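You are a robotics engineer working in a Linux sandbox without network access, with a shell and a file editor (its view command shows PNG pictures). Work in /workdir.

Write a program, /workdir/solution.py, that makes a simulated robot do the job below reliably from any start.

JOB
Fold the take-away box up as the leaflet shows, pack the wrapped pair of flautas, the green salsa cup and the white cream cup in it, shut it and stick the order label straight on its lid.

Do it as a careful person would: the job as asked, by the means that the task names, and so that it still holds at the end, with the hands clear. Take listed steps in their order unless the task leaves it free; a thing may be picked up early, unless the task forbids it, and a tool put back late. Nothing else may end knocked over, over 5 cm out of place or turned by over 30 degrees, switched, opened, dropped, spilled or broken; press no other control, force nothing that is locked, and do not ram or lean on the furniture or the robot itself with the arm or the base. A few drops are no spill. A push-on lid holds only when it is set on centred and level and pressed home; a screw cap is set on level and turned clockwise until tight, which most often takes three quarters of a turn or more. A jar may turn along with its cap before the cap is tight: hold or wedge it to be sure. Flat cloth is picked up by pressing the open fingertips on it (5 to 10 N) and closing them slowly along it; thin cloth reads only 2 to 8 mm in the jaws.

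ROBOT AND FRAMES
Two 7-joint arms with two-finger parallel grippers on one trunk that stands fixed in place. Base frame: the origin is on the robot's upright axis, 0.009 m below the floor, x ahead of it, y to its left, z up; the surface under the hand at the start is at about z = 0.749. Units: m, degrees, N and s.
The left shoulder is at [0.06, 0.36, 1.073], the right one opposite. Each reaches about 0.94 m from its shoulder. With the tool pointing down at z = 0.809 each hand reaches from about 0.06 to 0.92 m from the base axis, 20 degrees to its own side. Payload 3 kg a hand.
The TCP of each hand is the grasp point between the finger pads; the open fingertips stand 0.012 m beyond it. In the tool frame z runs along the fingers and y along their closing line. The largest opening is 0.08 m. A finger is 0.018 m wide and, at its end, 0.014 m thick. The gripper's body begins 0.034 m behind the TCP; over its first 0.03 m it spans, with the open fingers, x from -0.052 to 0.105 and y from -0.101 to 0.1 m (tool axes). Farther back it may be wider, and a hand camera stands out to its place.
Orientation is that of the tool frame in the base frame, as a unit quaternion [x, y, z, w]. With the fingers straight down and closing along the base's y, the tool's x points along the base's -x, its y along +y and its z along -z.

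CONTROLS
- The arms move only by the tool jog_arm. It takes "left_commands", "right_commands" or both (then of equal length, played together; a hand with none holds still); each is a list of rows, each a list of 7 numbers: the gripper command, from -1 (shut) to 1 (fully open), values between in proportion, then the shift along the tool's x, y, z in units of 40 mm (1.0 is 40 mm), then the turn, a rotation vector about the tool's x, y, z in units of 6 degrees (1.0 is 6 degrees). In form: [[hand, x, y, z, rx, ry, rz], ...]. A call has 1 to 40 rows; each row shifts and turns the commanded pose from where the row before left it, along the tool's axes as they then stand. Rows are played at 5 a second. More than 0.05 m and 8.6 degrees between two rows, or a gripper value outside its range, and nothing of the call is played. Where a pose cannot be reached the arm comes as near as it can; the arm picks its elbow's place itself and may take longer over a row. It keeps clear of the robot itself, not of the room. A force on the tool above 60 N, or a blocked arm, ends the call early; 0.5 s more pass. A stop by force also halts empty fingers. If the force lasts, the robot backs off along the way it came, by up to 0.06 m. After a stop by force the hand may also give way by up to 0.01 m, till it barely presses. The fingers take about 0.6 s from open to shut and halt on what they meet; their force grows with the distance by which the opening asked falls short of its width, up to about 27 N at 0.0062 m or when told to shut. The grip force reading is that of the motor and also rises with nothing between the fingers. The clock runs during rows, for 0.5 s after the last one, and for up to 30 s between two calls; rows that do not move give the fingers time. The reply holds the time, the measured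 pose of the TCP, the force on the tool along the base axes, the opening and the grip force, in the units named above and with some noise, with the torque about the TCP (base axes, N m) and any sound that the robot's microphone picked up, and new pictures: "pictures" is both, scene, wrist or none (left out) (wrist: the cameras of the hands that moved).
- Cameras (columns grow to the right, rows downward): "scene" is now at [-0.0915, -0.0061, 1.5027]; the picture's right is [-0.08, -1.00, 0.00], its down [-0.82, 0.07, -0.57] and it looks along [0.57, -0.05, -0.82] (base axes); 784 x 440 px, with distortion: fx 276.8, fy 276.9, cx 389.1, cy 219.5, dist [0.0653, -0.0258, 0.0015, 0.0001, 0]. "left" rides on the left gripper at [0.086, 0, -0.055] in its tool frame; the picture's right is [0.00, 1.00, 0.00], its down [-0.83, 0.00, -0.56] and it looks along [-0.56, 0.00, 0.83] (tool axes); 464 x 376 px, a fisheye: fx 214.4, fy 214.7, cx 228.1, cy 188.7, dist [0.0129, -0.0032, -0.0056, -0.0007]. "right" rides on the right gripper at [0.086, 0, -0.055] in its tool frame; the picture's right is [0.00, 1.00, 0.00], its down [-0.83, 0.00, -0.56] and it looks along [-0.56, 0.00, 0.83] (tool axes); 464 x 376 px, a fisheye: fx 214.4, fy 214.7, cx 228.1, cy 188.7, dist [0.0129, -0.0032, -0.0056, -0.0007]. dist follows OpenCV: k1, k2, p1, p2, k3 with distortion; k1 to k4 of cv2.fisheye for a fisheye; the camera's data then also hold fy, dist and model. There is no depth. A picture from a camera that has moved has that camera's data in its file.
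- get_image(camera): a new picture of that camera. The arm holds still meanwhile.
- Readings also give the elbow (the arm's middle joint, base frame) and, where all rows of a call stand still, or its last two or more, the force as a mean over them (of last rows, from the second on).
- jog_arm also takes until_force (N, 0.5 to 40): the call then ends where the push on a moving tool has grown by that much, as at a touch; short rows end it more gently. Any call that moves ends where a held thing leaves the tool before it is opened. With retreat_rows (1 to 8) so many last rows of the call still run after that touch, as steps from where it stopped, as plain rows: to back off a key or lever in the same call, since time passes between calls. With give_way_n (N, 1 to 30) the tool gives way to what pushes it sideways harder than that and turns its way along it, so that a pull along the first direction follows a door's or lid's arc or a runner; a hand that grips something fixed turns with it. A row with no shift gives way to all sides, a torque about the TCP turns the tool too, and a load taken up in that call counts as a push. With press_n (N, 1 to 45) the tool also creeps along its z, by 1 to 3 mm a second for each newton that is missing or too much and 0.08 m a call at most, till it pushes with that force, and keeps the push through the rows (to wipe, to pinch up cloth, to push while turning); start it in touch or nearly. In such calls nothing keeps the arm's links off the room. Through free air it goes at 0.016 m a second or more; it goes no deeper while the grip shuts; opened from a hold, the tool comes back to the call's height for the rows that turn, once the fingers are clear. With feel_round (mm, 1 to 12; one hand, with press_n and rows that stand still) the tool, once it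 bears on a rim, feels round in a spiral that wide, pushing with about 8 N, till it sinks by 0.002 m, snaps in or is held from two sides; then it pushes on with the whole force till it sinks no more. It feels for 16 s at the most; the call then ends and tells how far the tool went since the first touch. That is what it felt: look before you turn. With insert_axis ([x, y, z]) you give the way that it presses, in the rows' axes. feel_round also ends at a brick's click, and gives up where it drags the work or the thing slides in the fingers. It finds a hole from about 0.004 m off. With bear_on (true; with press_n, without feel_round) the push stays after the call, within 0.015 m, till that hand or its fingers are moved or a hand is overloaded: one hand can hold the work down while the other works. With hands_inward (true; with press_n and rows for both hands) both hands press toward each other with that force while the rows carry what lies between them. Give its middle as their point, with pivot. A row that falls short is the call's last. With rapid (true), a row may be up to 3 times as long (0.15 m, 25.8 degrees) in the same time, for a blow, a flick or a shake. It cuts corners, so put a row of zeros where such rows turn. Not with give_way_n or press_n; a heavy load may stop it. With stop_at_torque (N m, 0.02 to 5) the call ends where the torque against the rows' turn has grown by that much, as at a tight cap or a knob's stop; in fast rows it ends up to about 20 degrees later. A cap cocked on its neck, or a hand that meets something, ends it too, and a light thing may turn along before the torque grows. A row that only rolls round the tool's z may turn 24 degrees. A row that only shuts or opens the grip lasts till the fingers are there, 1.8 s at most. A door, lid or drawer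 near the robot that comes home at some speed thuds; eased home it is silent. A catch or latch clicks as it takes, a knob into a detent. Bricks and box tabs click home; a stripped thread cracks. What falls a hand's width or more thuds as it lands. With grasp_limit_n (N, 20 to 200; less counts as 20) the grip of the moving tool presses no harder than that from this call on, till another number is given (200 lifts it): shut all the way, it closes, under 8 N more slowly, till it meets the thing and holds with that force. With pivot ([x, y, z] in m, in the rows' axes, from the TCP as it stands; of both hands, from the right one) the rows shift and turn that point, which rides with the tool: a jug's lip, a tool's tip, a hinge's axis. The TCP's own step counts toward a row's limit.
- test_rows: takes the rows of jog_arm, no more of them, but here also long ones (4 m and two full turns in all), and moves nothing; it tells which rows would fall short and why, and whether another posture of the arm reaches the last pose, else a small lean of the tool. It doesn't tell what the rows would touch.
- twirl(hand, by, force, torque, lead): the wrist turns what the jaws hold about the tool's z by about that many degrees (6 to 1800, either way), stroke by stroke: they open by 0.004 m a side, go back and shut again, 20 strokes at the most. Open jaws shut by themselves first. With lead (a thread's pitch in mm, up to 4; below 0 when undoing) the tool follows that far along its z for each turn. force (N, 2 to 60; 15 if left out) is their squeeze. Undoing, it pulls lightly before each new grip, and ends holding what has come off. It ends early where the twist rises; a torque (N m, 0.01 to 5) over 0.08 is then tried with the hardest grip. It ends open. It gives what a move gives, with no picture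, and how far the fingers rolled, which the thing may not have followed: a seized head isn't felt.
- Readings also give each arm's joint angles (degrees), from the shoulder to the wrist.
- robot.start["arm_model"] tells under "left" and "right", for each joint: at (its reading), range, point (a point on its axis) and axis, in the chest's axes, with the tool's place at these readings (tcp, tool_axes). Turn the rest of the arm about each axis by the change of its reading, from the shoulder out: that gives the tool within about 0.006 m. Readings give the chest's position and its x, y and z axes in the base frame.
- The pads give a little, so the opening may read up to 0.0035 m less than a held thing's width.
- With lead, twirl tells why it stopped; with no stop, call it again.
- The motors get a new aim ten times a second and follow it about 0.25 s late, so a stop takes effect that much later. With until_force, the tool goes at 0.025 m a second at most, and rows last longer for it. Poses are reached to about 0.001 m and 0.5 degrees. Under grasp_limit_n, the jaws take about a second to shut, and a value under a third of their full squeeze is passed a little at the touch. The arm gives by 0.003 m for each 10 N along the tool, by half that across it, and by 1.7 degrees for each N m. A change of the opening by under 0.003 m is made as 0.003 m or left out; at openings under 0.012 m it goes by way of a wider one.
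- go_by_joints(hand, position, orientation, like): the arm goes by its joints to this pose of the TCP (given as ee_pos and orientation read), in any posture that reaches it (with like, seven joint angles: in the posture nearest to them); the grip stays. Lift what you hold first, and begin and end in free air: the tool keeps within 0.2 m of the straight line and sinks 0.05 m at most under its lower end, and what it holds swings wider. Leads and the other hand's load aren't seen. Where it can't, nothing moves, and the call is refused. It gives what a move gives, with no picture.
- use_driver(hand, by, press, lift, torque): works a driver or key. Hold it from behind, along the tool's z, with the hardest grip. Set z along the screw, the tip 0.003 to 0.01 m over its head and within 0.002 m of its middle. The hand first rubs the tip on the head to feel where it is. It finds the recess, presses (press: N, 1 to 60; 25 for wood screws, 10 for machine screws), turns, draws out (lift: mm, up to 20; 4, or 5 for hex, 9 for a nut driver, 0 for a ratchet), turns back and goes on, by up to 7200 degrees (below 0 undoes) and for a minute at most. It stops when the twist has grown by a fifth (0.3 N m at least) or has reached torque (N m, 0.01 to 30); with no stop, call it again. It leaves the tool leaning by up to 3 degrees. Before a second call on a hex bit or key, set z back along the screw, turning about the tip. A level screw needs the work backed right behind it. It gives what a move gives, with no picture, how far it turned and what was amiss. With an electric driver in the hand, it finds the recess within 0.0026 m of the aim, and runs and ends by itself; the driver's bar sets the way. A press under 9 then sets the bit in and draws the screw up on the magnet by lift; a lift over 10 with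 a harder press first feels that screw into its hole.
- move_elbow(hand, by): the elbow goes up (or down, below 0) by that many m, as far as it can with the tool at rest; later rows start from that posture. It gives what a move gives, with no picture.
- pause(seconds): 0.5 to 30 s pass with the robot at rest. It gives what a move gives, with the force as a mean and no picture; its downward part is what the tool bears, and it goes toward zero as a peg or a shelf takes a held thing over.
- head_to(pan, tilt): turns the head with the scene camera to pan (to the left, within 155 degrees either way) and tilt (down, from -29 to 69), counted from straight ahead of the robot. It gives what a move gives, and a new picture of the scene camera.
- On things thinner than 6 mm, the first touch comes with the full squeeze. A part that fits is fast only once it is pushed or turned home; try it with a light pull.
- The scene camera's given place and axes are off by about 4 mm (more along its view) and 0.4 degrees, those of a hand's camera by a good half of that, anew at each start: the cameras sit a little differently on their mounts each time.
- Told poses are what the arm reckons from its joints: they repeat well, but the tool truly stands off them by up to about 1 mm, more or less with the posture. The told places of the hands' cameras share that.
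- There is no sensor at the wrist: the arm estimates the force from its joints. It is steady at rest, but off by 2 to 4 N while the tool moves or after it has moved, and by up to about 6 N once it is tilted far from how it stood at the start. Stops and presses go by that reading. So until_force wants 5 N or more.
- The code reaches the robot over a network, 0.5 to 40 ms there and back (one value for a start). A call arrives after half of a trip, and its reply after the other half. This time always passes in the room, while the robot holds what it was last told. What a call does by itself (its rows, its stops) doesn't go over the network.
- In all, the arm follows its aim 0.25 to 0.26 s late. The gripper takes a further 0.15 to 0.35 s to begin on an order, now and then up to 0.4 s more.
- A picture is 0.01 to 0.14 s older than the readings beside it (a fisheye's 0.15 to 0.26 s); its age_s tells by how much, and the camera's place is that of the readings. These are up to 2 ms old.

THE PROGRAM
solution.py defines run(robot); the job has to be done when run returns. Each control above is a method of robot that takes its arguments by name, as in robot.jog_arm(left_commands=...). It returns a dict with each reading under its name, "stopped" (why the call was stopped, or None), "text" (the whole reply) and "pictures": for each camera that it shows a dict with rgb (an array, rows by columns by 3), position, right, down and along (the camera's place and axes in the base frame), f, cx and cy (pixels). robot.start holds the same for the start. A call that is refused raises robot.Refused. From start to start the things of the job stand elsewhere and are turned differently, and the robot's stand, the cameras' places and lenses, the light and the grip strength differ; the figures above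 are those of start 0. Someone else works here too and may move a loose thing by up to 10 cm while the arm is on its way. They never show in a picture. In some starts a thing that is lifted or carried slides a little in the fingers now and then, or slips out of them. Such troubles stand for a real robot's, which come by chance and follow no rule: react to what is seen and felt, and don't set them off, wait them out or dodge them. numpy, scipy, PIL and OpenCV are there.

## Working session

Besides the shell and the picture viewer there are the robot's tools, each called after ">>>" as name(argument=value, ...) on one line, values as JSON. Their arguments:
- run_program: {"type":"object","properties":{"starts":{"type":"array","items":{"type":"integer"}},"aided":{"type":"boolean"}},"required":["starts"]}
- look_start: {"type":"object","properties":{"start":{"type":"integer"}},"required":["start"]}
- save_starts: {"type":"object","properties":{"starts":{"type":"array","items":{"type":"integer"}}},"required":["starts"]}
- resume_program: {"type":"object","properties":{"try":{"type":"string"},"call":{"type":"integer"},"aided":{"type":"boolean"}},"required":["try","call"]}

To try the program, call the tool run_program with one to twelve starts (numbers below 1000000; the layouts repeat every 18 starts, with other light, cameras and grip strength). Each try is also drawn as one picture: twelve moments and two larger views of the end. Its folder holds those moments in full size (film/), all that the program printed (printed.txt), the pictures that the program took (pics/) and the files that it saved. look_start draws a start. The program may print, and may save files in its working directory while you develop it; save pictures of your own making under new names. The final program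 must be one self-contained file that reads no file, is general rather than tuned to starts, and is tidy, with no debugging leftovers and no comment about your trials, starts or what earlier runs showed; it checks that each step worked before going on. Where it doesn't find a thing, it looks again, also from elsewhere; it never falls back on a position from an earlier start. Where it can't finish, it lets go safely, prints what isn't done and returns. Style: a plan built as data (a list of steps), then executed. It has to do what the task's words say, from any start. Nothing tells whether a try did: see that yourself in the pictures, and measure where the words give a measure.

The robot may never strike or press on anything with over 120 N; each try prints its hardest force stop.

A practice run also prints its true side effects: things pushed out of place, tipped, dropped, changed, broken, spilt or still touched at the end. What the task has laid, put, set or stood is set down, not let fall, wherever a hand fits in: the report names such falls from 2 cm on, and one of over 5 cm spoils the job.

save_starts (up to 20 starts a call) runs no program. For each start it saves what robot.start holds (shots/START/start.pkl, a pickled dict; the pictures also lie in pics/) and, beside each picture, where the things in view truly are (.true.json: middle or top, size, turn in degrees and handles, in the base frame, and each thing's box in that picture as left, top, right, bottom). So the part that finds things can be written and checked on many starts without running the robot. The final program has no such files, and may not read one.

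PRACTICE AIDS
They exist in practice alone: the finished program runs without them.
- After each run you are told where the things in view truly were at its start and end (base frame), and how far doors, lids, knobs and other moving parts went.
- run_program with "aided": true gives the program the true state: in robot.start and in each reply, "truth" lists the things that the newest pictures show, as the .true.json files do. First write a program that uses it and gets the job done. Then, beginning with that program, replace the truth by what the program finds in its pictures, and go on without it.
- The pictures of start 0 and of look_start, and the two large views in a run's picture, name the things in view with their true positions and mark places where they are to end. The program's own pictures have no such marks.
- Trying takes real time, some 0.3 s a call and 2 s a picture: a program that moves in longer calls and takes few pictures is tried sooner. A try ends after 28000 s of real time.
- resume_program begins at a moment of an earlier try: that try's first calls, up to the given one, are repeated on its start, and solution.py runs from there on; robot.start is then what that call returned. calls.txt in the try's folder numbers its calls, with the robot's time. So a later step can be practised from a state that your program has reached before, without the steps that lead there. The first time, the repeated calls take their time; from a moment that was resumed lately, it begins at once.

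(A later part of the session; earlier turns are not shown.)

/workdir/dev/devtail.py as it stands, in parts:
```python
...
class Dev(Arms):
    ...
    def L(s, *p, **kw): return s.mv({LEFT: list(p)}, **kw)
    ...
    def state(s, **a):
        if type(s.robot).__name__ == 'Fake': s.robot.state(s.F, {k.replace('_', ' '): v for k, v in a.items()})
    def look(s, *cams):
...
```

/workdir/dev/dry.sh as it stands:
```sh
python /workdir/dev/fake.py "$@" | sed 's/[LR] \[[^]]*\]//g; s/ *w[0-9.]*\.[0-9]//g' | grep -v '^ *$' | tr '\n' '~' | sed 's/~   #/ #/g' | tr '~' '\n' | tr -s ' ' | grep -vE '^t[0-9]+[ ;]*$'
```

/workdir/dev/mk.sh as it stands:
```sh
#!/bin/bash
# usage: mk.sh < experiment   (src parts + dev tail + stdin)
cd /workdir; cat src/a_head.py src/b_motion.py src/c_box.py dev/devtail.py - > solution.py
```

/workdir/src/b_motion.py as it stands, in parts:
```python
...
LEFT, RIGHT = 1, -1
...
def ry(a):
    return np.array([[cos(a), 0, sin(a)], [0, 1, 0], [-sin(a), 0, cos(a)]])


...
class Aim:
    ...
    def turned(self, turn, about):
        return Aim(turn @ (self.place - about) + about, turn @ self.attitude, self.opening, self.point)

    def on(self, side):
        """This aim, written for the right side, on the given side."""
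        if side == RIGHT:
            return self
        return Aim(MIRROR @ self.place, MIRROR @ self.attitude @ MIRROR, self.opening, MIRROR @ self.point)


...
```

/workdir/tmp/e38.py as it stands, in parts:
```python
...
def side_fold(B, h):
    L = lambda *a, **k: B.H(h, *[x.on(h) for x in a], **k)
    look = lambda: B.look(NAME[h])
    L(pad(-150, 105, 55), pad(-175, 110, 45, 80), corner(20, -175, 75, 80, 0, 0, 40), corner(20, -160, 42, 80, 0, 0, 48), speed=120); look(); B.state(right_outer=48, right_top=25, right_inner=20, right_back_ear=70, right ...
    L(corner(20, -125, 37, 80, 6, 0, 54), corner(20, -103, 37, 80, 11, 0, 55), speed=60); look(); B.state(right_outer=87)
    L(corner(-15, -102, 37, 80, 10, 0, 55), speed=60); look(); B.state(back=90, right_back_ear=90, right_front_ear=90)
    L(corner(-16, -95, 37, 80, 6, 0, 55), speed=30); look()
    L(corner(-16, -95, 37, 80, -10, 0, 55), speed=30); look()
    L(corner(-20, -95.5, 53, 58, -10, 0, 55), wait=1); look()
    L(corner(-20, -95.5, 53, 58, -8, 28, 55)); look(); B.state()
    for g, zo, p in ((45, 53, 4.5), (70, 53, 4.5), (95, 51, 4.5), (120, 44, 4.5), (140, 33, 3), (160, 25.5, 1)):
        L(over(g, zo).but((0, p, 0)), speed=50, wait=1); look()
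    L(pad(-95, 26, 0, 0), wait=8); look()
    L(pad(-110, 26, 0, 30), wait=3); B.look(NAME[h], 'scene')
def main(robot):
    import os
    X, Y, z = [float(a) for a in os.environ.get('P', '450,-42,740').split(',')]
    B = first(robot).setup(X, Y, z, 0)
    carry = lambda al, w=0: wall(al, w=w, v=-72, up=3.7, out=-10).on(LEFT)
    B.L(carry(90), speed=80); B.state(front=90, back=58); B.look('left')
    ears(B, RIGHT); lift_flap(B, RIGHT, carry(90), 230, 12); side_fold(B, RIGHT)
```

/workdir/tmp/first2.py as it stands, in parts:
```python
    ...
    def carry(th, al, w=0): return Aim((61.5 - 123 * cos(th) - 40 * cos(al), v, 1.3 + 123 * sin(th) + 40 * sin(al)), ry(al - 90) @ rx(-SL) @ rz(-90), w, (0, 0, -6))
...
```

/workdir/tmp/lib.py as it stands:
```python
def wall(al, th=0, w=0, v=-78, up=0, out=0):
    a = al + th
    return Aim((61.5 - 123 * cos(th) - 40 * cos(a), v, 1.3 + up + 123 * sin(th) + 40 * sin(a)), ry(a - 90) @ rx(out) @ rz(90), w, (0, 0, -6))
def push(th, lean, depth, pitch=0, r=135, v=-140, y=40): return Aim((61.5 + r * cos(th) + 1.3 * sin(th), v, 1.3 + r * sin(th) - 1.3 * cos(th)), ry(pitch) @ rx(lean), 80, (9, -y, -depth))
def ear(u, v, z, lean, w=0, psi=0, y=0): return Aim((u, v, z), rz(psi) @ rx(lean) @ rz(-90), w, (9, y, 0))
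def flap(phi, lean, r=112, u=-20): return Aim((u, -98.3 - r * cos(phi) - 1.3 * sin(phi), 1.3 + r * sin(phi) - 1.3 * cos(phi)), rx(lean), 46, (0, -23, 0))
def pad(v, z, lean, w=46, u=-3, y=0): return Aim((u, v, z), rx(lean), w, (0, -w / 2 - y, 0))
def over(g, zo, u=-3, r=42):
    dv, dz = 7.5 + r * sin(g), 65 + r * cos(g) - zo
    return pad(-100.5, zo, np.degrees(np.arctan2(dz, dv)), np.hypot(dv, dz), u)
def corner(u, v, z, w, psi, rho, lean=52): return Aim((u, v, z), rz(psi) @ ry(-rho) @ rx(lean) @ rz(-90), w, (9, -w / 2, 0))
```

```bash
cd /workdir && cat dev/fake.py dev/clr.py dev/last.sh; cat dev/kin.py
```

```text
"""Offline dry run: kinematics, clearances and a sketch. usage: fake.py START [program]"""
import sys, pickle, json, glob, os, numpy as np, cv2
sys.path.insert(0,'/workdir/dev')
from kin import frames,to_q,to_read
from scipy.spatial import cKDTree, ConvexHull
from scipy.spatial.transform import Rotation as Rot
def hull_pts(v,d=7):
    v=np.array(v,float); H=ConvexHull(v); out=[]
    for s in H.simplices:
        a,b,c=v[s]; n=int(max(np.linalg.norm(b-a),np.linalg.norm(c-a),np.linalg.norm(c-b))/d)+1
        i,j=np.meshgrid(np.arange(n+1),np.arange(n+1)); m=i+j<=n
        out.append(a+np.outer(i[m]/n,b-a)+np.outer(j[m]/n,c-a))
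    p=np.vstack([v]+out); _,k=np.unique(np.round(p/(d*.7)),axis=0,return_index=True); return np.vstack([v,p[k]])
def slab(*lv): return [(x,y,-up) for up,x0,x1,y0,y1 in lv for x in (x0,x1) for y in (y0,y1)]
def cyl(r,u0,u1): return [(r*np.cos(a),r*np.sin(a),-u) for a in np.arange(16)*np.pi/8 for u in (u0,u1)]
BLOCK_Y=float(os.environ.get('BY',35))
PARTS={'body':hull_pts(slab((46,-15,15,-98,98),(62,-21,21,-102,102),(100,-28,28,-98,98),(112,-28,28,-85,85))),
 'block':hull_pts(slab((50,-52,-28,-BLOCK_Y,BLOCK_Y),(95,-52,-28,-BLOCK_Y,BLOCK_Y))),
 'cam':hull_pts(slab((57,80,100,-15,15),(75,70,110,-15,15),(95,80,100,-15,15))),
 'stalk':hull_pts(slab((76,70,80,-10,10),(90,70,80,-10,10),(98,25,30,-10,10),(112,25,30,-10,10))),
 'wrist':hull_pts(cyl(44,112,200),10)}
FINGER=hull_pts(slab((0,-9,9,0,13.5),(37,-10,10,0,25),(50,-10,10,0,25)),3)
def hand_parts(w):
    return dict(PARTS,fA=FINGER+[0,w/2,0],fB=FINGER*[1,-1,1]-[0,w/2,0])
def capsules(h,T):
    P=lambda k,*p:T[k][:3,:3]@np.array(p,float)+1000*T[k][:3,3]
    pr=(0,-60,-120) if h=='right' else (60,0,-120)
    return {'up':(P(3,0,0,-316),P(3,0,0,-70),62),'elb':(P(4,0,0,-60),P(4,0,0,60),60),'fore':(P(5,0,0,-340),P(5,0,0,-210),58),
      'fore2':(P(5,0,60,-200),P(5,0,90,-30),36),'w5':(P(5,0,0,0),P(5,0,82,0),48),'w7':(P(7,0,0,-42),P(7,0,0,60),46),'knob':(P(8,0,0,-120),P(8,*pr),28)}
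def cap_pts(c):
    return {k:(a+np.linspace(0,1,12)[:,None]*(b-a),r) for k,(a,b,r) in c.items()}
class Fake:
    fake=True
    class Refused(Exception): pass
    def __init__(s,n,prog=None):
        s.start=pickle.load(open(f'/workdir/shots/{n%18}/start.pkl','rb')); s.prog=prog
        s.q={h:to_q(h,s.start[h+'_joint angles']) for h in ('left','right')}; s.home={h:s.q[h].copy() for h in s.q}
        s.lim={h:np.sort(np.stack([to_q(h,np.array(s.start['arm_model'][h]['range'])[:,k]) for k in (0,1)]),0) for h in s.q}
        s.cmd={h:(np.array(s.start[h+'_ee_pos']),Rot.from_quat(s.start[h+'_orientation']).as_matrix()) for h in s.q}
        s.w={h:80. for h in s.q}; s.t=0; s.box=None; s.ang={}; s.snaps=[]; s.n=0; s.quiet=False; s.worst={}
        th={}
        for f in glob.glob(f'/workdir/shots/{n%18}/pics/*.true.json'):
            for t in json.load(open(f))['things']: th[t['name']]=t
        s.th=th; s.start['truth']=list(th.values()); s.z=1000*th['take-away box']['foot_top_z'][0]
        def blk(c,yaw,size,z0,z1):
            v=np.array([(a*size[0]/2,b*size[1]/2,z) for a in (-1,1) for b in (-1,1) for z in (z0,z1)])
            return hull_pts(v)@Rot.from_euler('z',yaw,degrees=True).as_matrix().T+[c[0],c[1],s.z]
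        l=th['order label']; a=np.radians(l['yaw']+90)
        s.obs={'feeder':blk(1000*np.array(l['centre'][:2])+28*np.array([np.cos(a),np.sin(a)]),l['yaw'],(120,120),0,75)}
        s.obs['food']=np.vstack([blk(1000*np.array(th[k]['centre']),th[k]['yaw'],1000*np.array(th[k]['size']),8,34) for k in ('wrapped pair of flautas','green salsa cup','white cream cup')])
        s.tree={k:cKDTree(v) for k,v in s.obs.items()}
    def ik(s,h,p,R):
        q=s.q[h].copy(); lo,hi=s.lim[h]+np.radians([[2],[-2]])
        for it in range(40):
            T=frames(h,q); e=np.r_[p-T[8][:3,3],.3*Rot.from_matrix(R@T[8][:3,:3].T).as_rotvec()]
            if it>1 and np.linalg.norm(e)<2e-5: break
            J=np.array([np.r_[np.cross(T[i][:3,2],T[8][:3,3]-T[i][:3,3]),.3*T[i][:3,2]] for i in range(1,8)]).T
            W=np.diag(np.clip(np.minimum(q-lo,hi-q)/.12,.02,1))
            Ji=W@J.T@np.linalg.inv(J@W@J.T+1e-5*np.eye(6))
            q=np.clip(q+Ji@e*(.4 if it<3 else 1)+(np.eye(7)-Ji@J)@(s.home[h]-q)*(.003 if it==0 else 0),lo,hi)
        s.q[h]=q; return np.linalg.norm(e)*1000
    def geo(s,h):
        T=frames(h,s.q[h]); R=T[8][:3,:3]; p=1000*T[8][:3,3]+12*R[:,2]
        g={k:(v@R.T+p,0) for k,v in hand_parts(s.w[h]).items()}; g.update(cap_pts(capsules(h,T))); return g
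    def clear(s,m):
        G={h:s.geo(h) for h in s.q}
        def upd(k,d,what):
            if k not in m or d<m[k][0]: m[k]=(d,what)
        Rt={k:(cKDTree(p),r,p.mean(0),np.linalg.norm(p-p.mean(0),axis=1).max()) for k,(p,r) in G['right'].items()}
        for k,(p,r) in G['left'].items():
            c=p.mean(0); rad=np.linalg.norm(p-c,axis=1).max()
            for k2,(t,r2,c2,rad2) in Rt.items():
                if np.linalg.norm(c-c2)-rad-rad2-r-r2<60: upd('arms',t.query(p,distance_upper_bound=200)[0].min()-r-r2,k+'/'+k2)
        for h in G:
            for k,(p,r) in G[h].items():
                if k[0]!='f' or k[1]=='o': upd('table',p[:,2].min()-r-s.z,h[0]+k)
                upd('platform',np.hypot(np.maximum(p[:,0]-167,0),np.maximum(p[:,2]-740,0)).min()-r,h[0]+k)
                if p[:,2].min()-r-s.z<110:
                    for o,t in s.tree.items(): upd(o,t.query(p,distance_upper_bound=100)[0].min()-r,h[0]+k)
            d=np.degrees(np.minimum(s.q[h]-s.lim[h][0],s.lim[h][1]-s.q[h])); upd('joint',d.min(),h[0]+str(d.argmin()+1))
    def jog_arm(s,left_commands=None,right_commands=None,**kw):
        C={h:c for h,c in (('left',left_commands),('right',right_commands)) if c}; m={}; s.n+=1; err=0
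        for i in range(len(list(C.values())[0])):
            for h,c in C.items():
                r=np.array(c[i]); p,R=s.cmd[h]; assert np.linalg.norm(r[1:4])<=1.25 and abs(r[0])<=1
                s.cmd[h]=(p+R@r[1:4]*.04,R@Rot.from_rotvec(np.radians(6*r[4:])).as_matrix()); s.w[h]=40*(r[0]+1)
                err=max(err,s.ik(h,*s.cmd[h]))
            s.t+=.2; s.clear(m)
        s.t+=.5; lim=dict(arms=40,table=8,feeder=20,food=15,joint=12,platform=20)
        bad={k:v for k,v in m.items() if v[0]<lim[k]}
        if err>1: bad['IK']=(-err,'')
        for k,v in bad.items():
            if k not in s.worst or v[0]<s.worst[k][0]: s.worst[k]=(round(v[0]),v[1],s.n)
        return s.reply(' '.join('%s:%.0f(%s)'%(k,*v) for k,v in bad.items())+(''.join(' '+str(to_read(h,s.q[h]).round().astype(int).tolist()) for h in C) if os.environ.get('J') else ''))
    def reply(s,text=''):
        r={'t':s.t,'stopped':None,'text':text,'pictures':{}}
        for h in s.q:
            r.update({h+'_ee_pos':s.cmd[h][0],h+'_orientation':Rot.from_matrix(s.cmd[h][1]).as_quat(),h+'_force':[0,0,0],h+'_grasp_force':0,h+'_gripper_width':s.w[h]/1000,h+'_joint angles':to_read(h,s.q[h]).round()})
        return r
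    def go_by_joints(s,hand,position,orientation,like):
        s.q[hand]=to_q(hand,like); s.cmd[hand]=(np.array(position),Rot.from_quat(orientation).as_matrix()); e=s.ik(hand,*s.cmd[hand]); s.t+=3; return s.reply('IK %.0f'%e)
    def get_image(s,camera): return s.reply()
    def pause(s,seconds): s.t+=seconds; return s.reply()
    def state(s,F,ang):
        s.ang.update(ang); out={k:F.to_base(v) for k,v in s.prog['folded'](s.ang).items()}; G={h:s.geo(h) for h in s.q}; o=[]
        for k,v in out.items():
            n=np.cross(v[1]-v[0],v[-1]-v[0]); n/=np.linalg.norm(n); t=cKDTree(hull_pts(np.vstack([v+n*1.3,v-n*1.3]),4))
            for h in G:
                for p,(pts,r) in G[h].items():
                    d=t.query(pts,distance_upper_bound=100)[0].min()-r
                    if d<(3 if p in('fA','fB') else 9): o.append('%s%s-%s:%.0f'%(h[0],p,k,d))
        s.prog['log']('   #%d near'%len(s.snaps),', '.join(o)); s.snaps.append((F,out,G))
    def draw(s,idx,path='/workdir/tmp/m.png'):
        rows=[]
        for i in idx:
            F,out,G=s.snaps[i]; row=[]
            for ax,ay,oy in (((0,-1,0),(0,0,-1),400),((1,0,0),(0,0,-1),400),((0,-1,0),(-1,0,0),280)):
                sc=.7; im=np.full((int(440*sc),int(640*sc),3),255,np.uint8)
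                pr=lambda P:((F.from_base(P)@np.array([ax,ay]).T+[320,oy])*sc).round().astype(np.int32)
                def poly(P,col,r=0,a=.25):
                    q=pr(P)
                    if r: q=np.vstack([q+(sc*r*np.array([np.cos(t),np.sin(t)])).astype(np.int32) for t in np.arange(16)*np.pi/8])
                    q=cv2.convexHull(q); l=im.copy(); cv2.fillPoly(l,[q],col); cv2.addWeighted(l,a,im,1-a,0,im); cv2.polylines(im,[q],True,col,1,cv2.LINE_AA)
                for v in s.obs.values(): poly(v,(90,90,90))
                for h,col in (('left',(200,60,0)),('right',(0,0,220))):
                    for p,r in G[h].values(): poly(p,col,r,.1 if r else .2)
                for v in out.values(): poly(v,(0,140,0),0,.15)
                if ay[2]: cv2.line(im,(0,int(oy*sc)),(999,int(oy*sc)),(0,0,0))
                cv2.putText(im,str(i),(3,15),0,.5,(0,0,0)); im[:,-1]=0; row.append(im)
            rows.append(np.hstack(row))
        cv2.imwrite(path,np.vstack(rows))
if __name__=='__main__':
    os.chdir('/workdir/tmp'); prog={}; exec(open('/workdir/solution.py').read(),prog)
    f=Fake(int(sys.argv[1]),prog); prog['run'](f)
    import re
    print(re.sub(r' d\[[^]]*\] e\S+| F\[[^]]*\]','',open('log.txt').read()))
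    if len(sys.argv)>2: f.draw([int(a) for a in sys.argv[2:]])
import sys; sys.path.insert(0,'/workdir/dev')
import numpy as np
from fake import hand_parts
exec(''.join(open('/workdir/src/'+f).read() for f in ('a_head.py','b_motion.py','c_box.py')))
np.set_printoptions(precision=1,suppress=True,linewidth=200)
def pdist(P,v):
    e1=v[1]-v[0]; e1/=np.linalg.norm(e1); n=np.cross(e1,v[len(v)//2+1]-v[0]); n/=np.linalg.norm(n); e2=np.cross(n,e1)
    q=(P-v[0])@np.array([e1,e2]).T; h=np.abs((P-v[0])@n); o=(v-v[0])@np.array([e1,e2]).T; o2=np.roll(o,-1,0); d=o2-o
    t=np.clip(((q[:,None]-o)*d).sum(2)/(d*d).sum(1),0,1); e=np.linalg.norm(q[:,None]-o-t[...,None]*d,axis=2).min(1)
    c=((o[:,1]>q[:,None,1])!=(o2[:,1]>q[:,None,1]))&(q[:,None,0]<o[:,0]+d[:,0]*(q[:,None,1]-o[:,1])/np.where(d[:,1]==0,1e-9,d[:,1]))
    return np.hypot(np.maximum(h-1.3,0),np.where(c.sum(1)%2,0,e))
def parts(aim): return {k:aim.at((0,0,0))+v@aim.axes.T for k,v in hand_parts(aim.opening).items()}
def near(aim,lim=10,**ang):
    out=folded({k.replace('_',' '):v for k,v in ang.items()}); r={}
    for p,P in parts(aim).items():
        if P[:,2].min()<lim: r[p,'table']=P[:,2].min()
        for k,v in out.items():
            if np.any(P.min(0)-v.max(0)>lim) or np.any(v.min(0)-P.max(0)>lim): continue
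            d=pdist(P,v).min()
            if d<lim: r[p,k]=d
    return r
def show(r): return ', '.join('%s-%s:%.0f'%(*k,d) for k,d in r.items())
for d in $(ls -d /workdir/runs/* | tail -${1:-1}); do echo $d; cat $d/log.txt | tr '\n' '~' | sed 's/~      / /g' | tr '~' '\n' | sed "s/ d\[[^]]*\] e[0-9.]*//g" | tr -s " " | sed 's/\. / /g; s/\.\]/]/g; s/\[ /[/g'; tail -5 $d/printed.txt; done; date
import numpy as np, pickle, cv2
from scipy.spatial.transform import Rotation as Rot
from scipy.spatial import ConvexHull
# Franka modified DH
DH=[(0,.333,0),(0,0,-90),(0,.316,90),(.0825,0,90),(-.0825,.384,-90),(0,0,90),(.088,0,90)]
BASE={'left':np.array([.06,.36,.74]),'right':np.array([.06,-.36,.74])}
SG={'left':np.array([-1,1,-1,-1,-1,-1,-1]),'right':np.array([1,1,1,-1,1,-1,1])}
OFF=np.array([0,0,0,0,0,180,45.])
def to_q(h,read): return np.radians(SG[h]*np.array(read)+OFF)
def to_read(h,q): return (np.degrees(q)-OFF)*SG[h]
def frames(h,q):
    T=np.eye(4); T[:3,3]=BASE[h]; out=[T]
    for (a,d,al),t in zip(DH,q):
        ca,sa=np.cos(np.radians(al)),np.sin(np.radians(al)); c,s=np.cos(t),np.sin(t)
        T=T@np.array([[c,-s,0,a],[s*ca,c*ca,-sa,-d*sa],[s*sa,c*sa,ca,d*ca],[0,0,0,1]]); out.append(T)
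    E=np.eye(4); E[:3,:3]=Rot.from_euler('z',135,degrees=True).as_matrix(); E[2,3]=.207
    out.append(T@E); return out
if __name__=='__main__':
  np.set_printoptions(precision=4,suppress=True)
  for i in (0,3):
    s=pickle.load(open(f'/workdir/shots/{i}/start.pkl','rb'))
    for h in BASE:
        T=frames(h,to_q(h,s['arm_model'][h]['at']))
        print(h,T[-1][:3,3],s[h+'_ee_pos'],Rot.from_matrix(T[-1][:3,:3]).as_quat(),T[4][:3,3],s[h+'_elbow'],s['arm_model'][h]['range'][6])
  for h,r in (('left',[3.2, 36.9, 24.7, 125.3, 51.1, 18.2, -122.3]),('right',[79.6, 29.8, -24.3, 140.4, 44.8, 16.8, 20.5])):
        T=frames(h,to_q(h,r)); print(T[-1][:3,3],Rot.from_matrix(T[-1][:3,:3]).as_quat())
```

```bash
cd /workdir && cat tmp/lib.py tmp/first2.py tmp/e38.py | dev/mk.sh; dev/dry.sh 14; ls start0/pics; ls runs/037_start14 runs/037_start14/*
```

```text
t15 #0 near lfA-floor:3, lfB-front:1, rfA-back:0, rfB-back:1, rblock-lid:6, rfB-right back ear:1
t33 #1 near lfA-front:0, lfB-front:0
t38 joint:11(r4)
t64 arms:35(block/fA)
t68 #2 near lfA-front:0, lfB-front:0
t69 #3 near lfA-front:0, lfB-front:0, rfB-right back ear:1, rbody-right wing:2, rfB-right outer:2
t70 #4 near lfA-front:0, lfB-front:0, rfA-back:1, rfB-right outer:1
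t74 #5 near lfA-front:0, lfB-front:0, rfB-right front ear:1, rbody-right wing:3, rfB-right outer:0
t78 arms:23(w7/w5)
t80 arms:-36(w7/w5)
t81 arms:-27(w7/w5)
t82 arms:-18(w7/w5)
t83 arms:-14(w7/w5)
t85 arms:-9(w7/w5)
t87 arms:-8(w7/w5)
000_left.json
000_left.png
000_right.json
000_right.png
000_scene.json
000_scene.png
runs/037_start14/calls.txt
runs/037_start14/film.png
runs/037_start14/joints.txt
runs/037_start14/log.txt
runs/037_start14/printed.txt
runs/037_start14/solution.py

runs/037_start14:
calls.txt
film
film.png
joints.txt
log.txt
pics
printed.txt
solution.py

runs/037_start14/film:
00_50s.png
01_59s.png
02_68s.png
03_74s.png
04_79s.png
05_85s.png
06_90s.png
07_95s.png
08_97s.png
09_102s.png
10_108s.png
11_108s.png

runs/037_start14/pics:
077_left.json
077_left.png
079_left.json
079_left.png
080_scene.json
080_scene.png
082_left.json
082_left.png
083_scene.json
083_scene.png
085_left.json
085_left.png
087_left.json
087_left.png
090_left.json
090_left.png
092_left.json
092_left.png
094_left.json
094_left.png
096_left.json
096_left.png
```

View /workdir/start0/pics/000_scene.png

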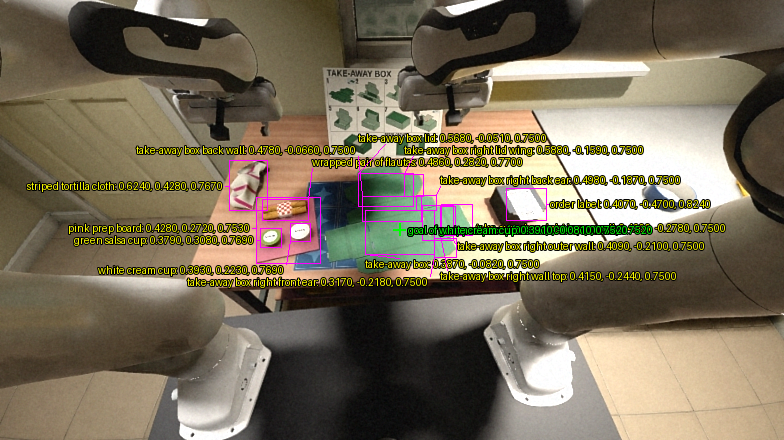

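View /workdir/runs/037_start14/film.png

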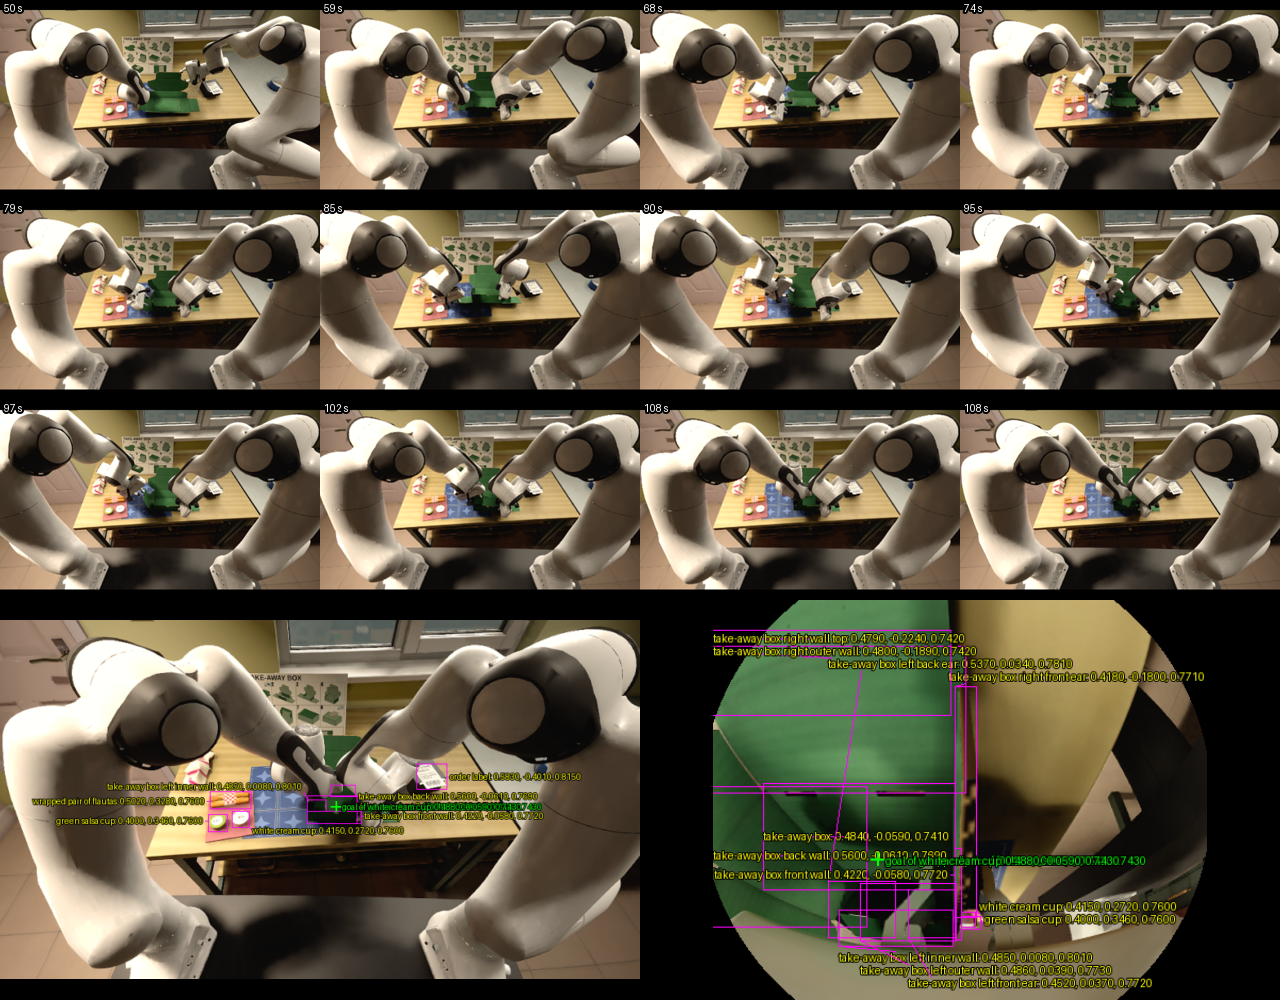

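```bash
cd /workdir && cat tmp/e26.py tmp/e37.py; dev/last.sh 1; J=1 dev/dry.sh 14 | tail -22
```

```text
def main(robot):
    import os
    X, Y, z = [float(a) for a in os.environ.get('P', '480,-55,740').split(',')]
    B = first(robot).setup(X, Y, z, 0)
    carry = lambda al, w=0: wall(al, w=w, v=-71, up=3.7, out=-10).on(LEFT)
    B.L(carry(90), speed=80); B.L(carry(120), speed=80, wait=3); B.state(front=120, back=19); B.look('left')
    B.L(carry(72), speed=80); B.L(carry(72, 64), wait=2)
    side = Aim((0, 212, 2.6), rz(-90), 80)
    pre = push(14, 32, 8).but((0, -14, 0))
    B.mv({LEFT: [carry(72, 64).but(back=55), side.but((0, 0, 80)), side.but((0, 0, 8))], RIGHT: [pre.but((0, 0, 70))] * 2}); B.L(side.but((0, 0, -7)), speed=40)
    arc = [(16, 34, 8), (35, 50, 14), (55, 66, 20), (75, 72, 20), (90, 72, 20, 10), (115, 60, 0, 20, 120, -122, 53), (138, 35, 0, 25, 115, -115, 53), (150, 18, 0, 24, 110, -108, 53), (157, 5, 0, 22, 105, -100, 53)]
    B.R(pre); B.R(*[push(*a) for a in arc], speed=150, wait=5); B.look('right')
    B.R(*[push(*a) for a in arc[-2:1:-1]], speed=150); B.look('right')
    hold = lambda al, th=0, w=0, up=0: wall(al, th, w, up=up, out=20)
    B.R(push(*arc[2]).but((0, -45, 30)), Aim((-20, -200, 190), rx(25) @ rz(45), 80), hold(82, w=80).but(back=55), hold(82, w=80)); B.look('right'); B.state(front=60, back=68)
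    B.R(hold(82), wait=2); B.R(hold(90), speed=60); B.look('right', 'scene')
    L = lambda *a, **k: B.L(*[x.on(LEFT) for x in a], **k)
    B.L(side.but((0, 0, 110)))
    L(Aim((-60, -190, 130), rx(35)), ear(-88, -135, 100, 35), ear(-88, -135, 38, 35)); B.state(front=90)
    L(ear(-55, -127, 38, 40), ear(-32, -106, 38, 40), ear(-28, -80, 38, 45, 0, -10), speed=100); B.look('left'); B.state(left_front_ear=115)
    L(ear(-28, -135, 38, 45), ear(-10, -170, 45, 30, 80), ear(98, -165, 45, 35, 80, y=40), speed=150); B.look('left')
    L(ear(98, -136, 38, 35, 80, y=40), speed=100); B.state(left_front_ear=58)
    L(ear(55, -128, 38, 40, 80, 5, y=40), ear(36, -108, 38, 48, 80, 10, y=40), speed=100); B.look('left'); B.state(left_back_ear=70)
    L(ear(28, -106, 38, 52, 50, 0, y=25), wait=2)
    L(ear(28, -73, 33, 57, 50, 0, y=25), speed=60, wait=3); B.look('left'); B.state(left_back_ear=130, left_front_ear=130)
    L(ear(28, -135, 38, 45, 50, 0, y=25), speed=60); L(ear(-10, -180, 70, 40, 46), Aim((-40, -200, 150), rx(35), 46)); B.look('left')
    B.R(hold(80, 35), speed=100); B.look('left')
    L(pad(-242, 100, 25, u=-25), pad(-242, 40, 25, u=-25)); L(pad(-220, 40, 28, u=-25), speed=60); B.look('left')
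    B.mv({LEFT: [flap(33, 42).on(LEFT)], RIGHT: [hold(80, 0, up=2)]}, speed=60); B.look('left'); B.state(front=78, left_back_ear=65, left_front_ear=65, left_outer=30)
    for phi in (55, 75):
        L(flap(phi, 55, u=-10), speed=100); B.look('left')
    B.mv({LEFT: [flap(88, 55, u=-3).on(LEFT)], RIGHT: [hold(90, 0, up=1)]}, speed=60); B.look('left'); B.state(front=90, left_back_ear=88, left_front_ear=88, left_outer=88)
    L(pad(-72, 96, 55), speed=60); B.look('left')
    L(pad(-62, 72, 50, y=13.5), pad(-62, 62, 50, y=13.5), speed=60); B.look('left'); B.state(left_top=95)
    L(pad(-80, 78, 55, y=13.5), pad(-97, 76, 55), pad(-101, 58, 55), speed=60); B.look('left'); B.state(left_top=50)
    L(pad(-101, 54, 25), pad(-101, 50, 6), speed=60); B.look('left'); B.state(left_top=110)
    L(pad(-101, 30, 4), speed=40); B.look('left')
    for w in (36, 26, 18):
        L(pad(-100.5, 30, 0, w), wait=2); B.look('left')
    L(pad(-95, 30, 0, 0), wait=3); B.look('left', 'right', 'scene'); B.state(left_top=90, left_inner=90)
    L(pad(-115, 30, 0, 40), wait=3); B.look('left')
def main(robot):
    B = Dev(robot).setup(482, -56, 740, -1)
    L = lambda *a, **k: B.L(*[x.on(LEFT) for x in a], **k)
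    L(pad(-66, 86, 55), speed=60, wait=5); B.look('left', 'scene')
    L(pad(-150, 105, 55), pad(-185, 110, 45, 20), speed=100); B.look('left', 'scene')
    L(pad(-185, 80, 45, 20), pad(-150, 72, 50, 30), speed=100); B.look('left')
    L(pad(-120, 55, 52, 55), over(45, 50), speed=60); B.look('left')
    for g, zo in ((70, 50), (95, 48), (120, 44), (140, 33), (160, 25.5)):
        L(over(g, zo), speed=50, wait=1); B.look('left')
    L(pad(-95, 26, 0, 0), wait=8); B.look('left', 'scene')
    L(pad(-110, 26, 0, 30), wait=3); B.look('left', 'scene')
/workdir/runs/037_start14
t95 L [-3 66 86] w46.0 F[0.1 4.1 10.2] box [1 -1 1] y0 t0 FW=89 LBE=97 LFE=90 LIW=29 LOW=90 LWT=43
t97 L [-3 185 110] w30.8 F[2.9 -0.7 3.2] box [-1 1 1] y1 t0 FW=89 LBE=65 LFE=86 LIW=8 LOW=46 LWT=21
t99 L [-3 150 72] w29.7 F[3.9 0.4 4.8] box [-1 -0 1] y1 t0 FW=89 LBE=65 LFE=85 LIW=28 LOW=37 LWT=51
t101 L [-3 100.5 50 ] w57.9 F[3.6 3.4 4.3] box [-1 -0 1] y1 t0 FW=90 LBE=96 LFE=90 LIW=17 LOW=90 LWT=37
t102 L [-3 100.5 50 ] w54.6 F[3.2 5.1 4.8] box [-1 -1 1] y0 t0 FW=90 LBE=97 LFE=90 LIW=35 LOW=90 LWT=42
t104 L [-3 100.5 48 ] w50.2 F[-1.2 9.3 11.8] box [0 -2 1] y0 t0 BW=62 FW=89 LBE=95 LFE=102 LIW=70 LOW=91 LWT=28
t106 L [-3 100.5 44 ] w45.5 F[-5.7 10.2 30.4] box [0 -2 1] y0 t0 BW=62 FW=89 LBE=92 LFE=107 LIW=95 LOW=91 LWT=13
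t107 L [-3 100.5 33 ] w41.6 F[-10.7 3.7 52.6] box [0 -2 1] y0 t0 BW=62 FW=89 LBE=91 LFE=99 LIW=101 LOW=91 LWT=9
t108 L [-3 100.5 25.5] w46.9 F[-3 5.6 14.8] stopped in row 2 (left hand): the force on the tool passed its limit at 68 N (the readings are from after the stop); the commanded pose is now the measured one
TROUBLE stopped in row 2 (left hand): the force on the tool passed its limit at 68 N (the readings are from after the stop); the commanded pose is now the measured one
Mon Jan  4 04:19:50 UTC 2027
t50 [6, 22, 6, 144, 86, 42, 21]
t53 [6, -16, 4, 162, 45, 38, -27]
t54 [33, 14, 10, 146, -3, 19, -45]
t55 [8, 4, 3, 155, 58, 29, -42]
t58 [9, -3, 5, 154, 62, 37, -40]
t59 ; [43, 22, 2, 137, -16, 29, -30] [5, 10, 1, 150, 79, 51, -64]
t64 arms:35(block/fA) [12, 15, 9, 144, 95, 48, -64]
t68 [5, 26, 1, 135, 79, 49, 25] #2 near lfA-front:0, lfB-front:0
t69 [7, 33, 4, 128, 75, 56, 24] #3 near lfA-front:0, lfB-front:0, rfB-right back ear:1, rbody-right wing:2, rfB-right outer:2
t70 [7, 30, 5, 134, 78, 54, 21] #4 near lfA-front:0, lfB-front:0, rfA-back:1, rfB-right outer:1
t71 [7, 29, 6, 135, 84, 52, 20]
t72 [6, 26, 7, 141, 103, 48, 14]
t73 [6, 22, 8, 145, 103, 48, 15]
t74 [8, 19, 8, 150, 126, 51, -24] #5 near lfA-front:0, lfB-front:0, rfB-right front ear:1, rbody-right wing:3, rfB-right outer:0
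t77 [15, 16, 6, 145, 91, 43, -64]
t78 arms:23(w7/w5) [23, 15, 7, 144, 78, 24, -44]
t80 arms:-36(w7/w5) [38, 17, -2, 145, 43, 15, -6]
t81 arms:-27(w7/w5) [54, 20, -18, 144, 20, 18, 18]
t82 arms:-18(w7/w5) [52, 21, -17, 144, 21, 17, 17]
t83 arms:-14(w7/w5) [50, 22, -15, 144, 22, 15, 14]
t85 arms:-9(w7/w5) [49, 22, -15, 145, 22, 15, 14]
t87 arms:-8(w7/w5) [48, 22, -14, 145, 21, 15, 14]
```

```bash
cd /workdir && python - <<'E'
s=open('tmp/e38.py').read()
s=s.replace("carry = lambda al, w=0: wall(al, w=w, v=-72, up=3.7, out=-10).on(LEFT)","carry = lambda al, w=0, out=16: wall(al, w=w, v=-72, up=3.7 if out < 0 else 1, out=out).on(LEFT)")
s=s.replace("B.L(carry(90), speed=80); B.state(front=90, back=58); B.look('left')","B.L(carry(90, 0, -10), speed=80); B.look('left'); B.L(carry(90, 8, -10), wait=2); B.L(carry(90, 8)); B.look('left'); B.L(carry(90), wait=2); B.state(front=90, back=58); B.look('left')")
s=s.replace("L(pad(-95, 26, 0, 0), wait=8); look()","L(pad(-95, 26, 0, 0).turned(ry(-10), (-3, -95, 32)), wait=8); look()")
open('tmp/e38.py','w').write(s)
E
cat tmp/lib.py tmp/first2.py tmp/e38.py | dev/mk.sh; J=1 dev/dry.sh 14 | tail -42
```

```text
t14 [23, 50, 6, 92, 10, 74, 17]
t15 [48, 26, -5, 144, -59, 6, 17] #0 near lfA-floor:3, lfB-front:1, rfA-back:0, rfB-back:1, rblock-lid:6, rfB-right back ear:1
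t18 [71, 4, -18, 146, -65, 38, 27]
t18 [70, 7, -19, 145, -67, 37, 28]
t20 [70, 7, -18, 145, -67, 37, 28]
t21 [9, 36, -2, 90, 2, 91, 1]
t27 [35, 46, -8, 82, 20, 102, -68]
t30 [63, 4, -14, 145, -57, 35, 16]
t32 [46, 20, 2, 141, -14, 28, -25]
t33 [44, 22, 2, 137, -16, 29, -30]
t34 [44, 22, 2, 137, -16, 29, -30]
t35 [9, 25, 32, 149, 4, 0, -57]
t37 [9, 25, 32, 149, 3, 0, -57] #1 near lfA-front:0, lfB-front:0
t41 joint:11(r4) [13, 13, 10, 157, 98, 30, 18]
t43 [13, 20, 11, 147, 111, 36, 15]
t45 [9, 23, 2, 136, 71, 36, 36]
t46 [11, 25, 4, 134, 74, 34, 36]
t47 [6, 24, 6, 141, 78, 47, 21]
t48 [5, 25, 8, 142, 91, 47, 17]
t52 [5, 28, 10, 139, 95, 50, 14]
t54 [6, 22, 6, 144, 86, 42, 21]
t57 [6, -16, 4, 162, 45, 38, -27]
t58 [-23, 31, 55, 155, -1, -6, -63]
t59 [8, 4, 3, 155, 58, 29, -42]
t61 [9, -3, 5, 154, 62, 37, -40]
t63 ; [8, 25, 32, 149, 3, 0, -57] [5, 10, 1, 150, 79, 51, -64]
t67 [12, 15, 9, 144, 95, 48, -64]
t71 [5, 26, 1, 135, 79, 49, 25] #2 near lfA-front:0, lfB-front:0
t73 [7, 33, 4, 128, 75, 56, 24] #3 near lfA-front:0, lfB-front:0, rfB-right back ear:1, rbody-right wing:2, rfB-right outer:2
t74 [7, 30, 5, 134, 78, 54, 21] #4 near lfA-front:0, lfB-front:0, rfA-back:1, rfB-right outer:1
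t75 [7, 29, 6, 135, 84, 52, 20]
t76 [6, 26, 7, 141, 103, 48, 14]
t77 [6, 22, 8, 145, 103, 48, 15]
t78 [8, 19, 8, 150, 126, 51, -24] #5 near lfA-front:0, lfB-front:0, rfB-right front ear:1, rbody-right wing:3, rfB-right outer:0
t81 [15, 16, 6, 145, 91, 43, -64]
t82 [23, 15, 7, 144, 78, 24, -44]
t83 arms:26(block/body) [38, 17, -2, 145, 43, 15, -6]
t84 arms:8(block/body) [54, 20, -18, 144, 20, 18, 18]
t85 arms:10(block/body) [52, 21, -17, 144, 21, 17, 17]
t87 arms:17(block/body) [50, 22, -15, 144, 22, 15, 14]
t89 arms:25(block/body) [54, 23, -17, 150, 22, 0, 17]
t91 arms:28(block/body) [48, 22, -14, 145, 21, 15, 14]
```

```bash
cd /workdir && sed -i 's/carry = lambda al, w=0, out=16: wall(al, w=w, v=-72, /carry = lambda al, w=0, out=20: wall(al, w=w, v=-72 if out < 0 else -78, /' tmp/e38.py && cat tmp/lib.py tmp/first2.py tmp/e38.py | dev/mk.sh; dev/dry.sh 14 | tail -12
```

```text
t37 #1 near lfA-front:0, lfB-front:0, lfA-left front ear:1, lfB-left front ear:1
t41 joint:11(r4)
t71 #2 near lfA-front:0, lfB-front:0, lfA-left front ear:1, lfB-left front ear:1
t73 #3 near lfA-front:0, lfB-front:0, lfA-left front ear:1, lfB-left front ear:1, rfB-right back ear:1, rbody-right wing:2, rfB-right outer:2
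t74 #4 near lfA-front:0, lfB-front:0, rfA-back:1, lfA-left front ear:1, lfB-left front ear:1, rfB-right outer:1
t78 #5 near lfA-front:0, lfB-front:0, lfA-left front ear:1, lfB-left front ear:1, rfB-right front ear:1, rbody-right wing:3, rfB-right outer:0
t83 arms:35(block/body)
t84 arms:17(block/body)
t85 arms:19(block/body)
t87 arms:27(block/body)
t89 arms:35(block/body)
t91 arms:38(block/body)
```

>>> run_program(starts=[14], aided=true)

```text
start 14: the program ran to its end; ended at 80 s after 54 calls; force stops 1, the hardest at 62 N; side effects: order box front is still touched; order box right inner is still touched; picture: runs/039_start14/film.png
truly, at the start (base frame, m): take-away box middle [0.506, -0.002, 0.741], turned -96.0 degrees; wrapped pair of flautas middle [0.502, 0.328, 0.76], turned -78.0 degrees; take-away box inside top [0.509, -0.003, 0.743], turned -96.0 degrees; green salsa cup middle [0.4, 0.346, 0.76], turned -78.0 degrees; white cream cup middle [0.415, 0.272, 0.76], turned -78.0 degrees; order label middle [0.583, -0.401, 0.815], turned -75.0 degrees; take-away box right wall top middle [0.487, -0.166, 0.741], turned to 0.0 degrees (shut 90.0, open 0.0); take-away box right outer wall middle [0.491, -0.131, 0.741], turned to 0.0 degrees (shut 90.0, open 0.0); take-away box right inner wall middle [0.483, -0.2, 0.741], turned to 0.0 degrees (shut 90.0, open 0.0); take-away box left inner wall middle [0.528, 0.196, 0.741], turned to 0.0 degrees (shut 90.0, open 0.0); pink prep board middle [0.447, 0.317, 0.743], turned -78.0 degrees; take-away box right back ear middle [0.583, -0.134, 0.741], turned to 0.0 degrees (shut 90.0, open 0.0); take-away box left wall top middle [0.524, 0.162, 0.741], turned to 0.0 degrees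 (shut 90.0, open 0.0); take-away box left outer wall middle [0.52, 0.127, 0.741], turned to 0.0 degrees (shut 90.0, open 0.0); take-away box right front ear middle [0.401, -0.113, 0.741], turned to -0.0 degrees (shut 90.0, open 0.0); take-away box left front ear middle [0.428, 0.13, 0.741], turned to -0.0 degrees (shut 90.0, open 0.0)
truly, at the end (base frame, m): take-away box middle [0.441, -0.021, 0.741], turned -90.0 degrees; wrapped pair of flautas middle [0.502, 0.328, 0.76], turned -78.0 degrees; take-away box inside top [0.445, -0.021, 0.743], turned -90.0 degrees; green salsa cup middle [0.4, 0.346, 0.76], turned -78.0 degrees; white cream cup middle [0.415, 0.272, 0.76], turned -78.0 degrees; order label middle [0.583, -0.401, 0.815], turned -75.0 degrees; take-away box left front ear middle [0.38, 0.101, 0.772], turned to -0.1 degrees (shut 90.0, open 0.0); take-away box right back ear middle [0.527, -0.143, 0.759], turned to 1.4 degrees (shut 90.0, open 0.0); take-away box right wall top middle [0.442, -0.186, 0.743], turned to 28.6 degrees (shut 90.0, open 0.0); take-away box right inner wall middle [0.442, -0.215, 0.761], turned to 2.3 degrees (shut 90.0, open 0.0); take-away box right outer wall middle [0.441, -0.151, 0.741], turned to 0.1 degrees (shut 90.0, open 0.0); take-away box front wall middle [0.38, -0.021, 0.773], turned to 91.5 degrees (shut 90.0, open 0.0); take-away box left outer wall middle [0.441, 0.109, 0.741], turned to 0.3 degrees (shut 90.0, open 0.0); take-away box right front ear middle [0.407, -0.125, 0.771], turned to 70.5 degrees (shut 90.0, open 0.0); take-away box left wall top middle [0.44, 0.144, 0.742], turned to 1.2 degrees (shut 90.0, open 0.0); take-away box right lid wing middle [0.604, -0.131, 0.813], turned to 0.7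 degrees (shut 90.0, open 0.0)
truly, parts that move: take-away box right wall top turns from 90 (shut) to 0 (open) degrees: 0 at the start, 0 to 34.6 on the way, 28.6 at the end; take-away box right outer wall turns from 90 (shut) to 0 (open) degrees: 0 at the start, 0 to 20.8 on the way, 0.1 at the end; take-away box right inner wall turns from 90 (shut) to 0 (open) degrees: 0 at the start, -0.9 to 13.7 on the way, 2.3 at the end; take-away box left inner wall turns from 90 (shut) to 0 (open) degrees: 0 at the start, 0 to 3.9 on the way, 1.3 at the end; take-away box right back ear turns from 90 (shut) to 0 (open) degrees: 0 at the start, 0 to 9.7 on the way, 1.4 at the end; take-away box left wall top turns from 90 (shut) to 0 (open) degrees: 0 at the start, 0 to 5.1 on the way, 1.2 at the end; take-away box left outer wall turns from 90 (shut) to 0 (open) degrees: 0 at the start, 0 to 2.2 on the way, 0.3 at the end; take-away box right front ear turns from 90 (shut) to 0 (open) degrees: -0 at the start, -0 to 126.8 on the way, 70.5 at the end
```

```bash
cd /workdir && dev/last.sh 1
```

```text
/workdir/runs/039_start14
t4 L [137.5 141.5 8.8] w0.0 F[-0.3 -0.3 0.3] ; R [137.5 -141.5 8.8] w0.0 F[-0.3 -0.4 -0.2] 
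t5 L [133.5 130.5 -1.2] w0.0 F[-0.9 2.2 3.2] ; R [133.5 -130.5 -1.2] w0.0 F[-0.5 -3 3.9] 
t10 L [136.5 138.5 108.8] w0.0 F[-0.1 0.5 0.5] ; R [136.5 -138.5 108.8] w0.0 F[-0.2 -1.2 0.5] 
t13 R [95 -38 10.6] w80.1 F[-0.4 -0.5 -0.4] ; L [-130.5 75 31.3] w79.6 F[-0.1 1 1.8] 
t14 R [95 -38 -4.4] w80.1 F[-5.8 -2.9 18.5] 
t16 L [-123 75 1.3] w79.9 F[-0.5 -0.5 1.3] 
t18 L [-75.6 75 124.8] w79.9 F[-3.1 1.1 2.4] 
t19 L [-34.3 75 133.2] w79.9 F[-2.8 2.1 1.6] 
t21 L [-34.3 75 133.2] w2.9 F[-2.5 2.1 1.4] 
t24 R [155 -268 142.6] w80.1 F[-0.7 -0.8 -1.4] 
t30 L [81.6 75 123.5] w6.8 F[-2.7 -0.2 30.6] box [50.4 3.8 62 ] y-1 t79 BW=79 FW=80
t33 L [-27.2 75 148.5] w2.9 F[-0.6 0.5 1.7] box [43.6 6.4 74 ] y0 t37 FW=24
t35 L [-61.5 75 45.3] w2.9 F[-0.3 -0.1 0.6] box [0.3 4 2 ] y0 t0 BW=34 FW=89
t36 L [-61.5 72 45 ] w2.9 F[0 0.5 1.2] box [1 2 2] y0 t0 BW=34 FW=89
t38 L [-61.5 72 45 ] w8.8 F[0 -0.2 1.1] 
t39 L [-61.5 78 42.3] w8.4 F[0.2 -1.1 4.7] box [14 5 4] y1 t2 BW=32 FW=74 LOW=2
t40 L [-61.5 78 42.3] w2.9 F[1.2 -0.6 4.4] box [1 5 1] y0 t0 BW=32 FW=89
t46 R [-88 -135 38] w0.0 F[-0.8 0.4 1.5] 
t48 R [-28 -80 38] w0.0 F[-0.6 -2.1 -0.2] 
t49 R [108 -165 45] w79.6 F[0.5 -0.2 -0.1] 
t50 R [108 -136 36] w79.6 F[0.5 -0.7 -0.1] box [0 5 1] y0 t0 BW

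33 FW=90 RFE=63
t52 R [36 -108 38] w79.6 F[-0.1 -0.4 0.3] 
t53 R [28 -106 38] w49.7 F[-1.5 -1 0.6] 
t57 R [28 -73 33] w49.7 F[-1.1 -2.1 0.9] box [0 6 1] y0 t0 BW=34 FW=90 RFE=127
t58 R [28 -135 38] w49.7 F[0 0 1.6] 
t62 R [-40 -215 170] w45.8 F[-0.5 -1.5 0.5] box [0 5 1] y0 t0 BW=34 FW=90 RFE=71
t63 L [-61.5 90.1 73 ] w2.9 F[2.2 -0.4 2.6] box [-1 9 38] y0 t14 FW=82 LIW=4 LOW=2 LWT=5 RFE=70
t64 R [-10 -237.9 83.1] w45.8 F[-1.2 -1.3 0.7] 
t66 R [-10 -186.5 127.8] w46.0 F[2.1 -3 1.9] box [-2 10 37] y0 t13 FW=82 LIW=4 LOW=2 LWT=5 RFE=70 RIW=11 ROW=15 RWT=12
t68 R [-10 -178.4 79.6] w46.0 F[1.2 -2.1 0.4] ; L [-61.5 78 42.3] w3.3 F[1.8 2.2 6.3] 
t72 R [-3 -60 80] w45.8 F[0.2 -2.1 -0.5] box [0 5 1] y0 t0 BW=34 FW=90 RFE=71 ROW=5 RWT=24
t76 R [20 -160 42] w79.6 F[-1.2 0 -0.1] box [0 5 1] y0 t0 BW

34 FW=90 RFE=70 ROW=5 RWT=24
t78 R [20 -103 37] w79.9 F[13.1 -33.7 17.1] box [-1 20 1] y5 t0 BW

34 FW=92 RBE=6 RFE=70 RIW=4 RWT=33
t79 R [-15 -102 37] w80.1 F[32.4 -40.5 22.8] box [-9 20 1] y1 t0 BW

40 FW=92 RBE=10 RFE=70 RIW=4 RWT=35
t80 R [-16 -95 37] w79.6 F[2.1 -1.4 1.3] stopped in row 2 (right hand): the force on the tool passed its limit at 62 N (the readings are from after the stop); the commanded pose is now the measured one
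TROUBLE stopped in row 2 (right hand): the force on the tool passed its limit at 62 N (the readings are from after the stop); the commanded pose is now the measured one
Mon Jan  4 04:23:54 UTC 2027
```

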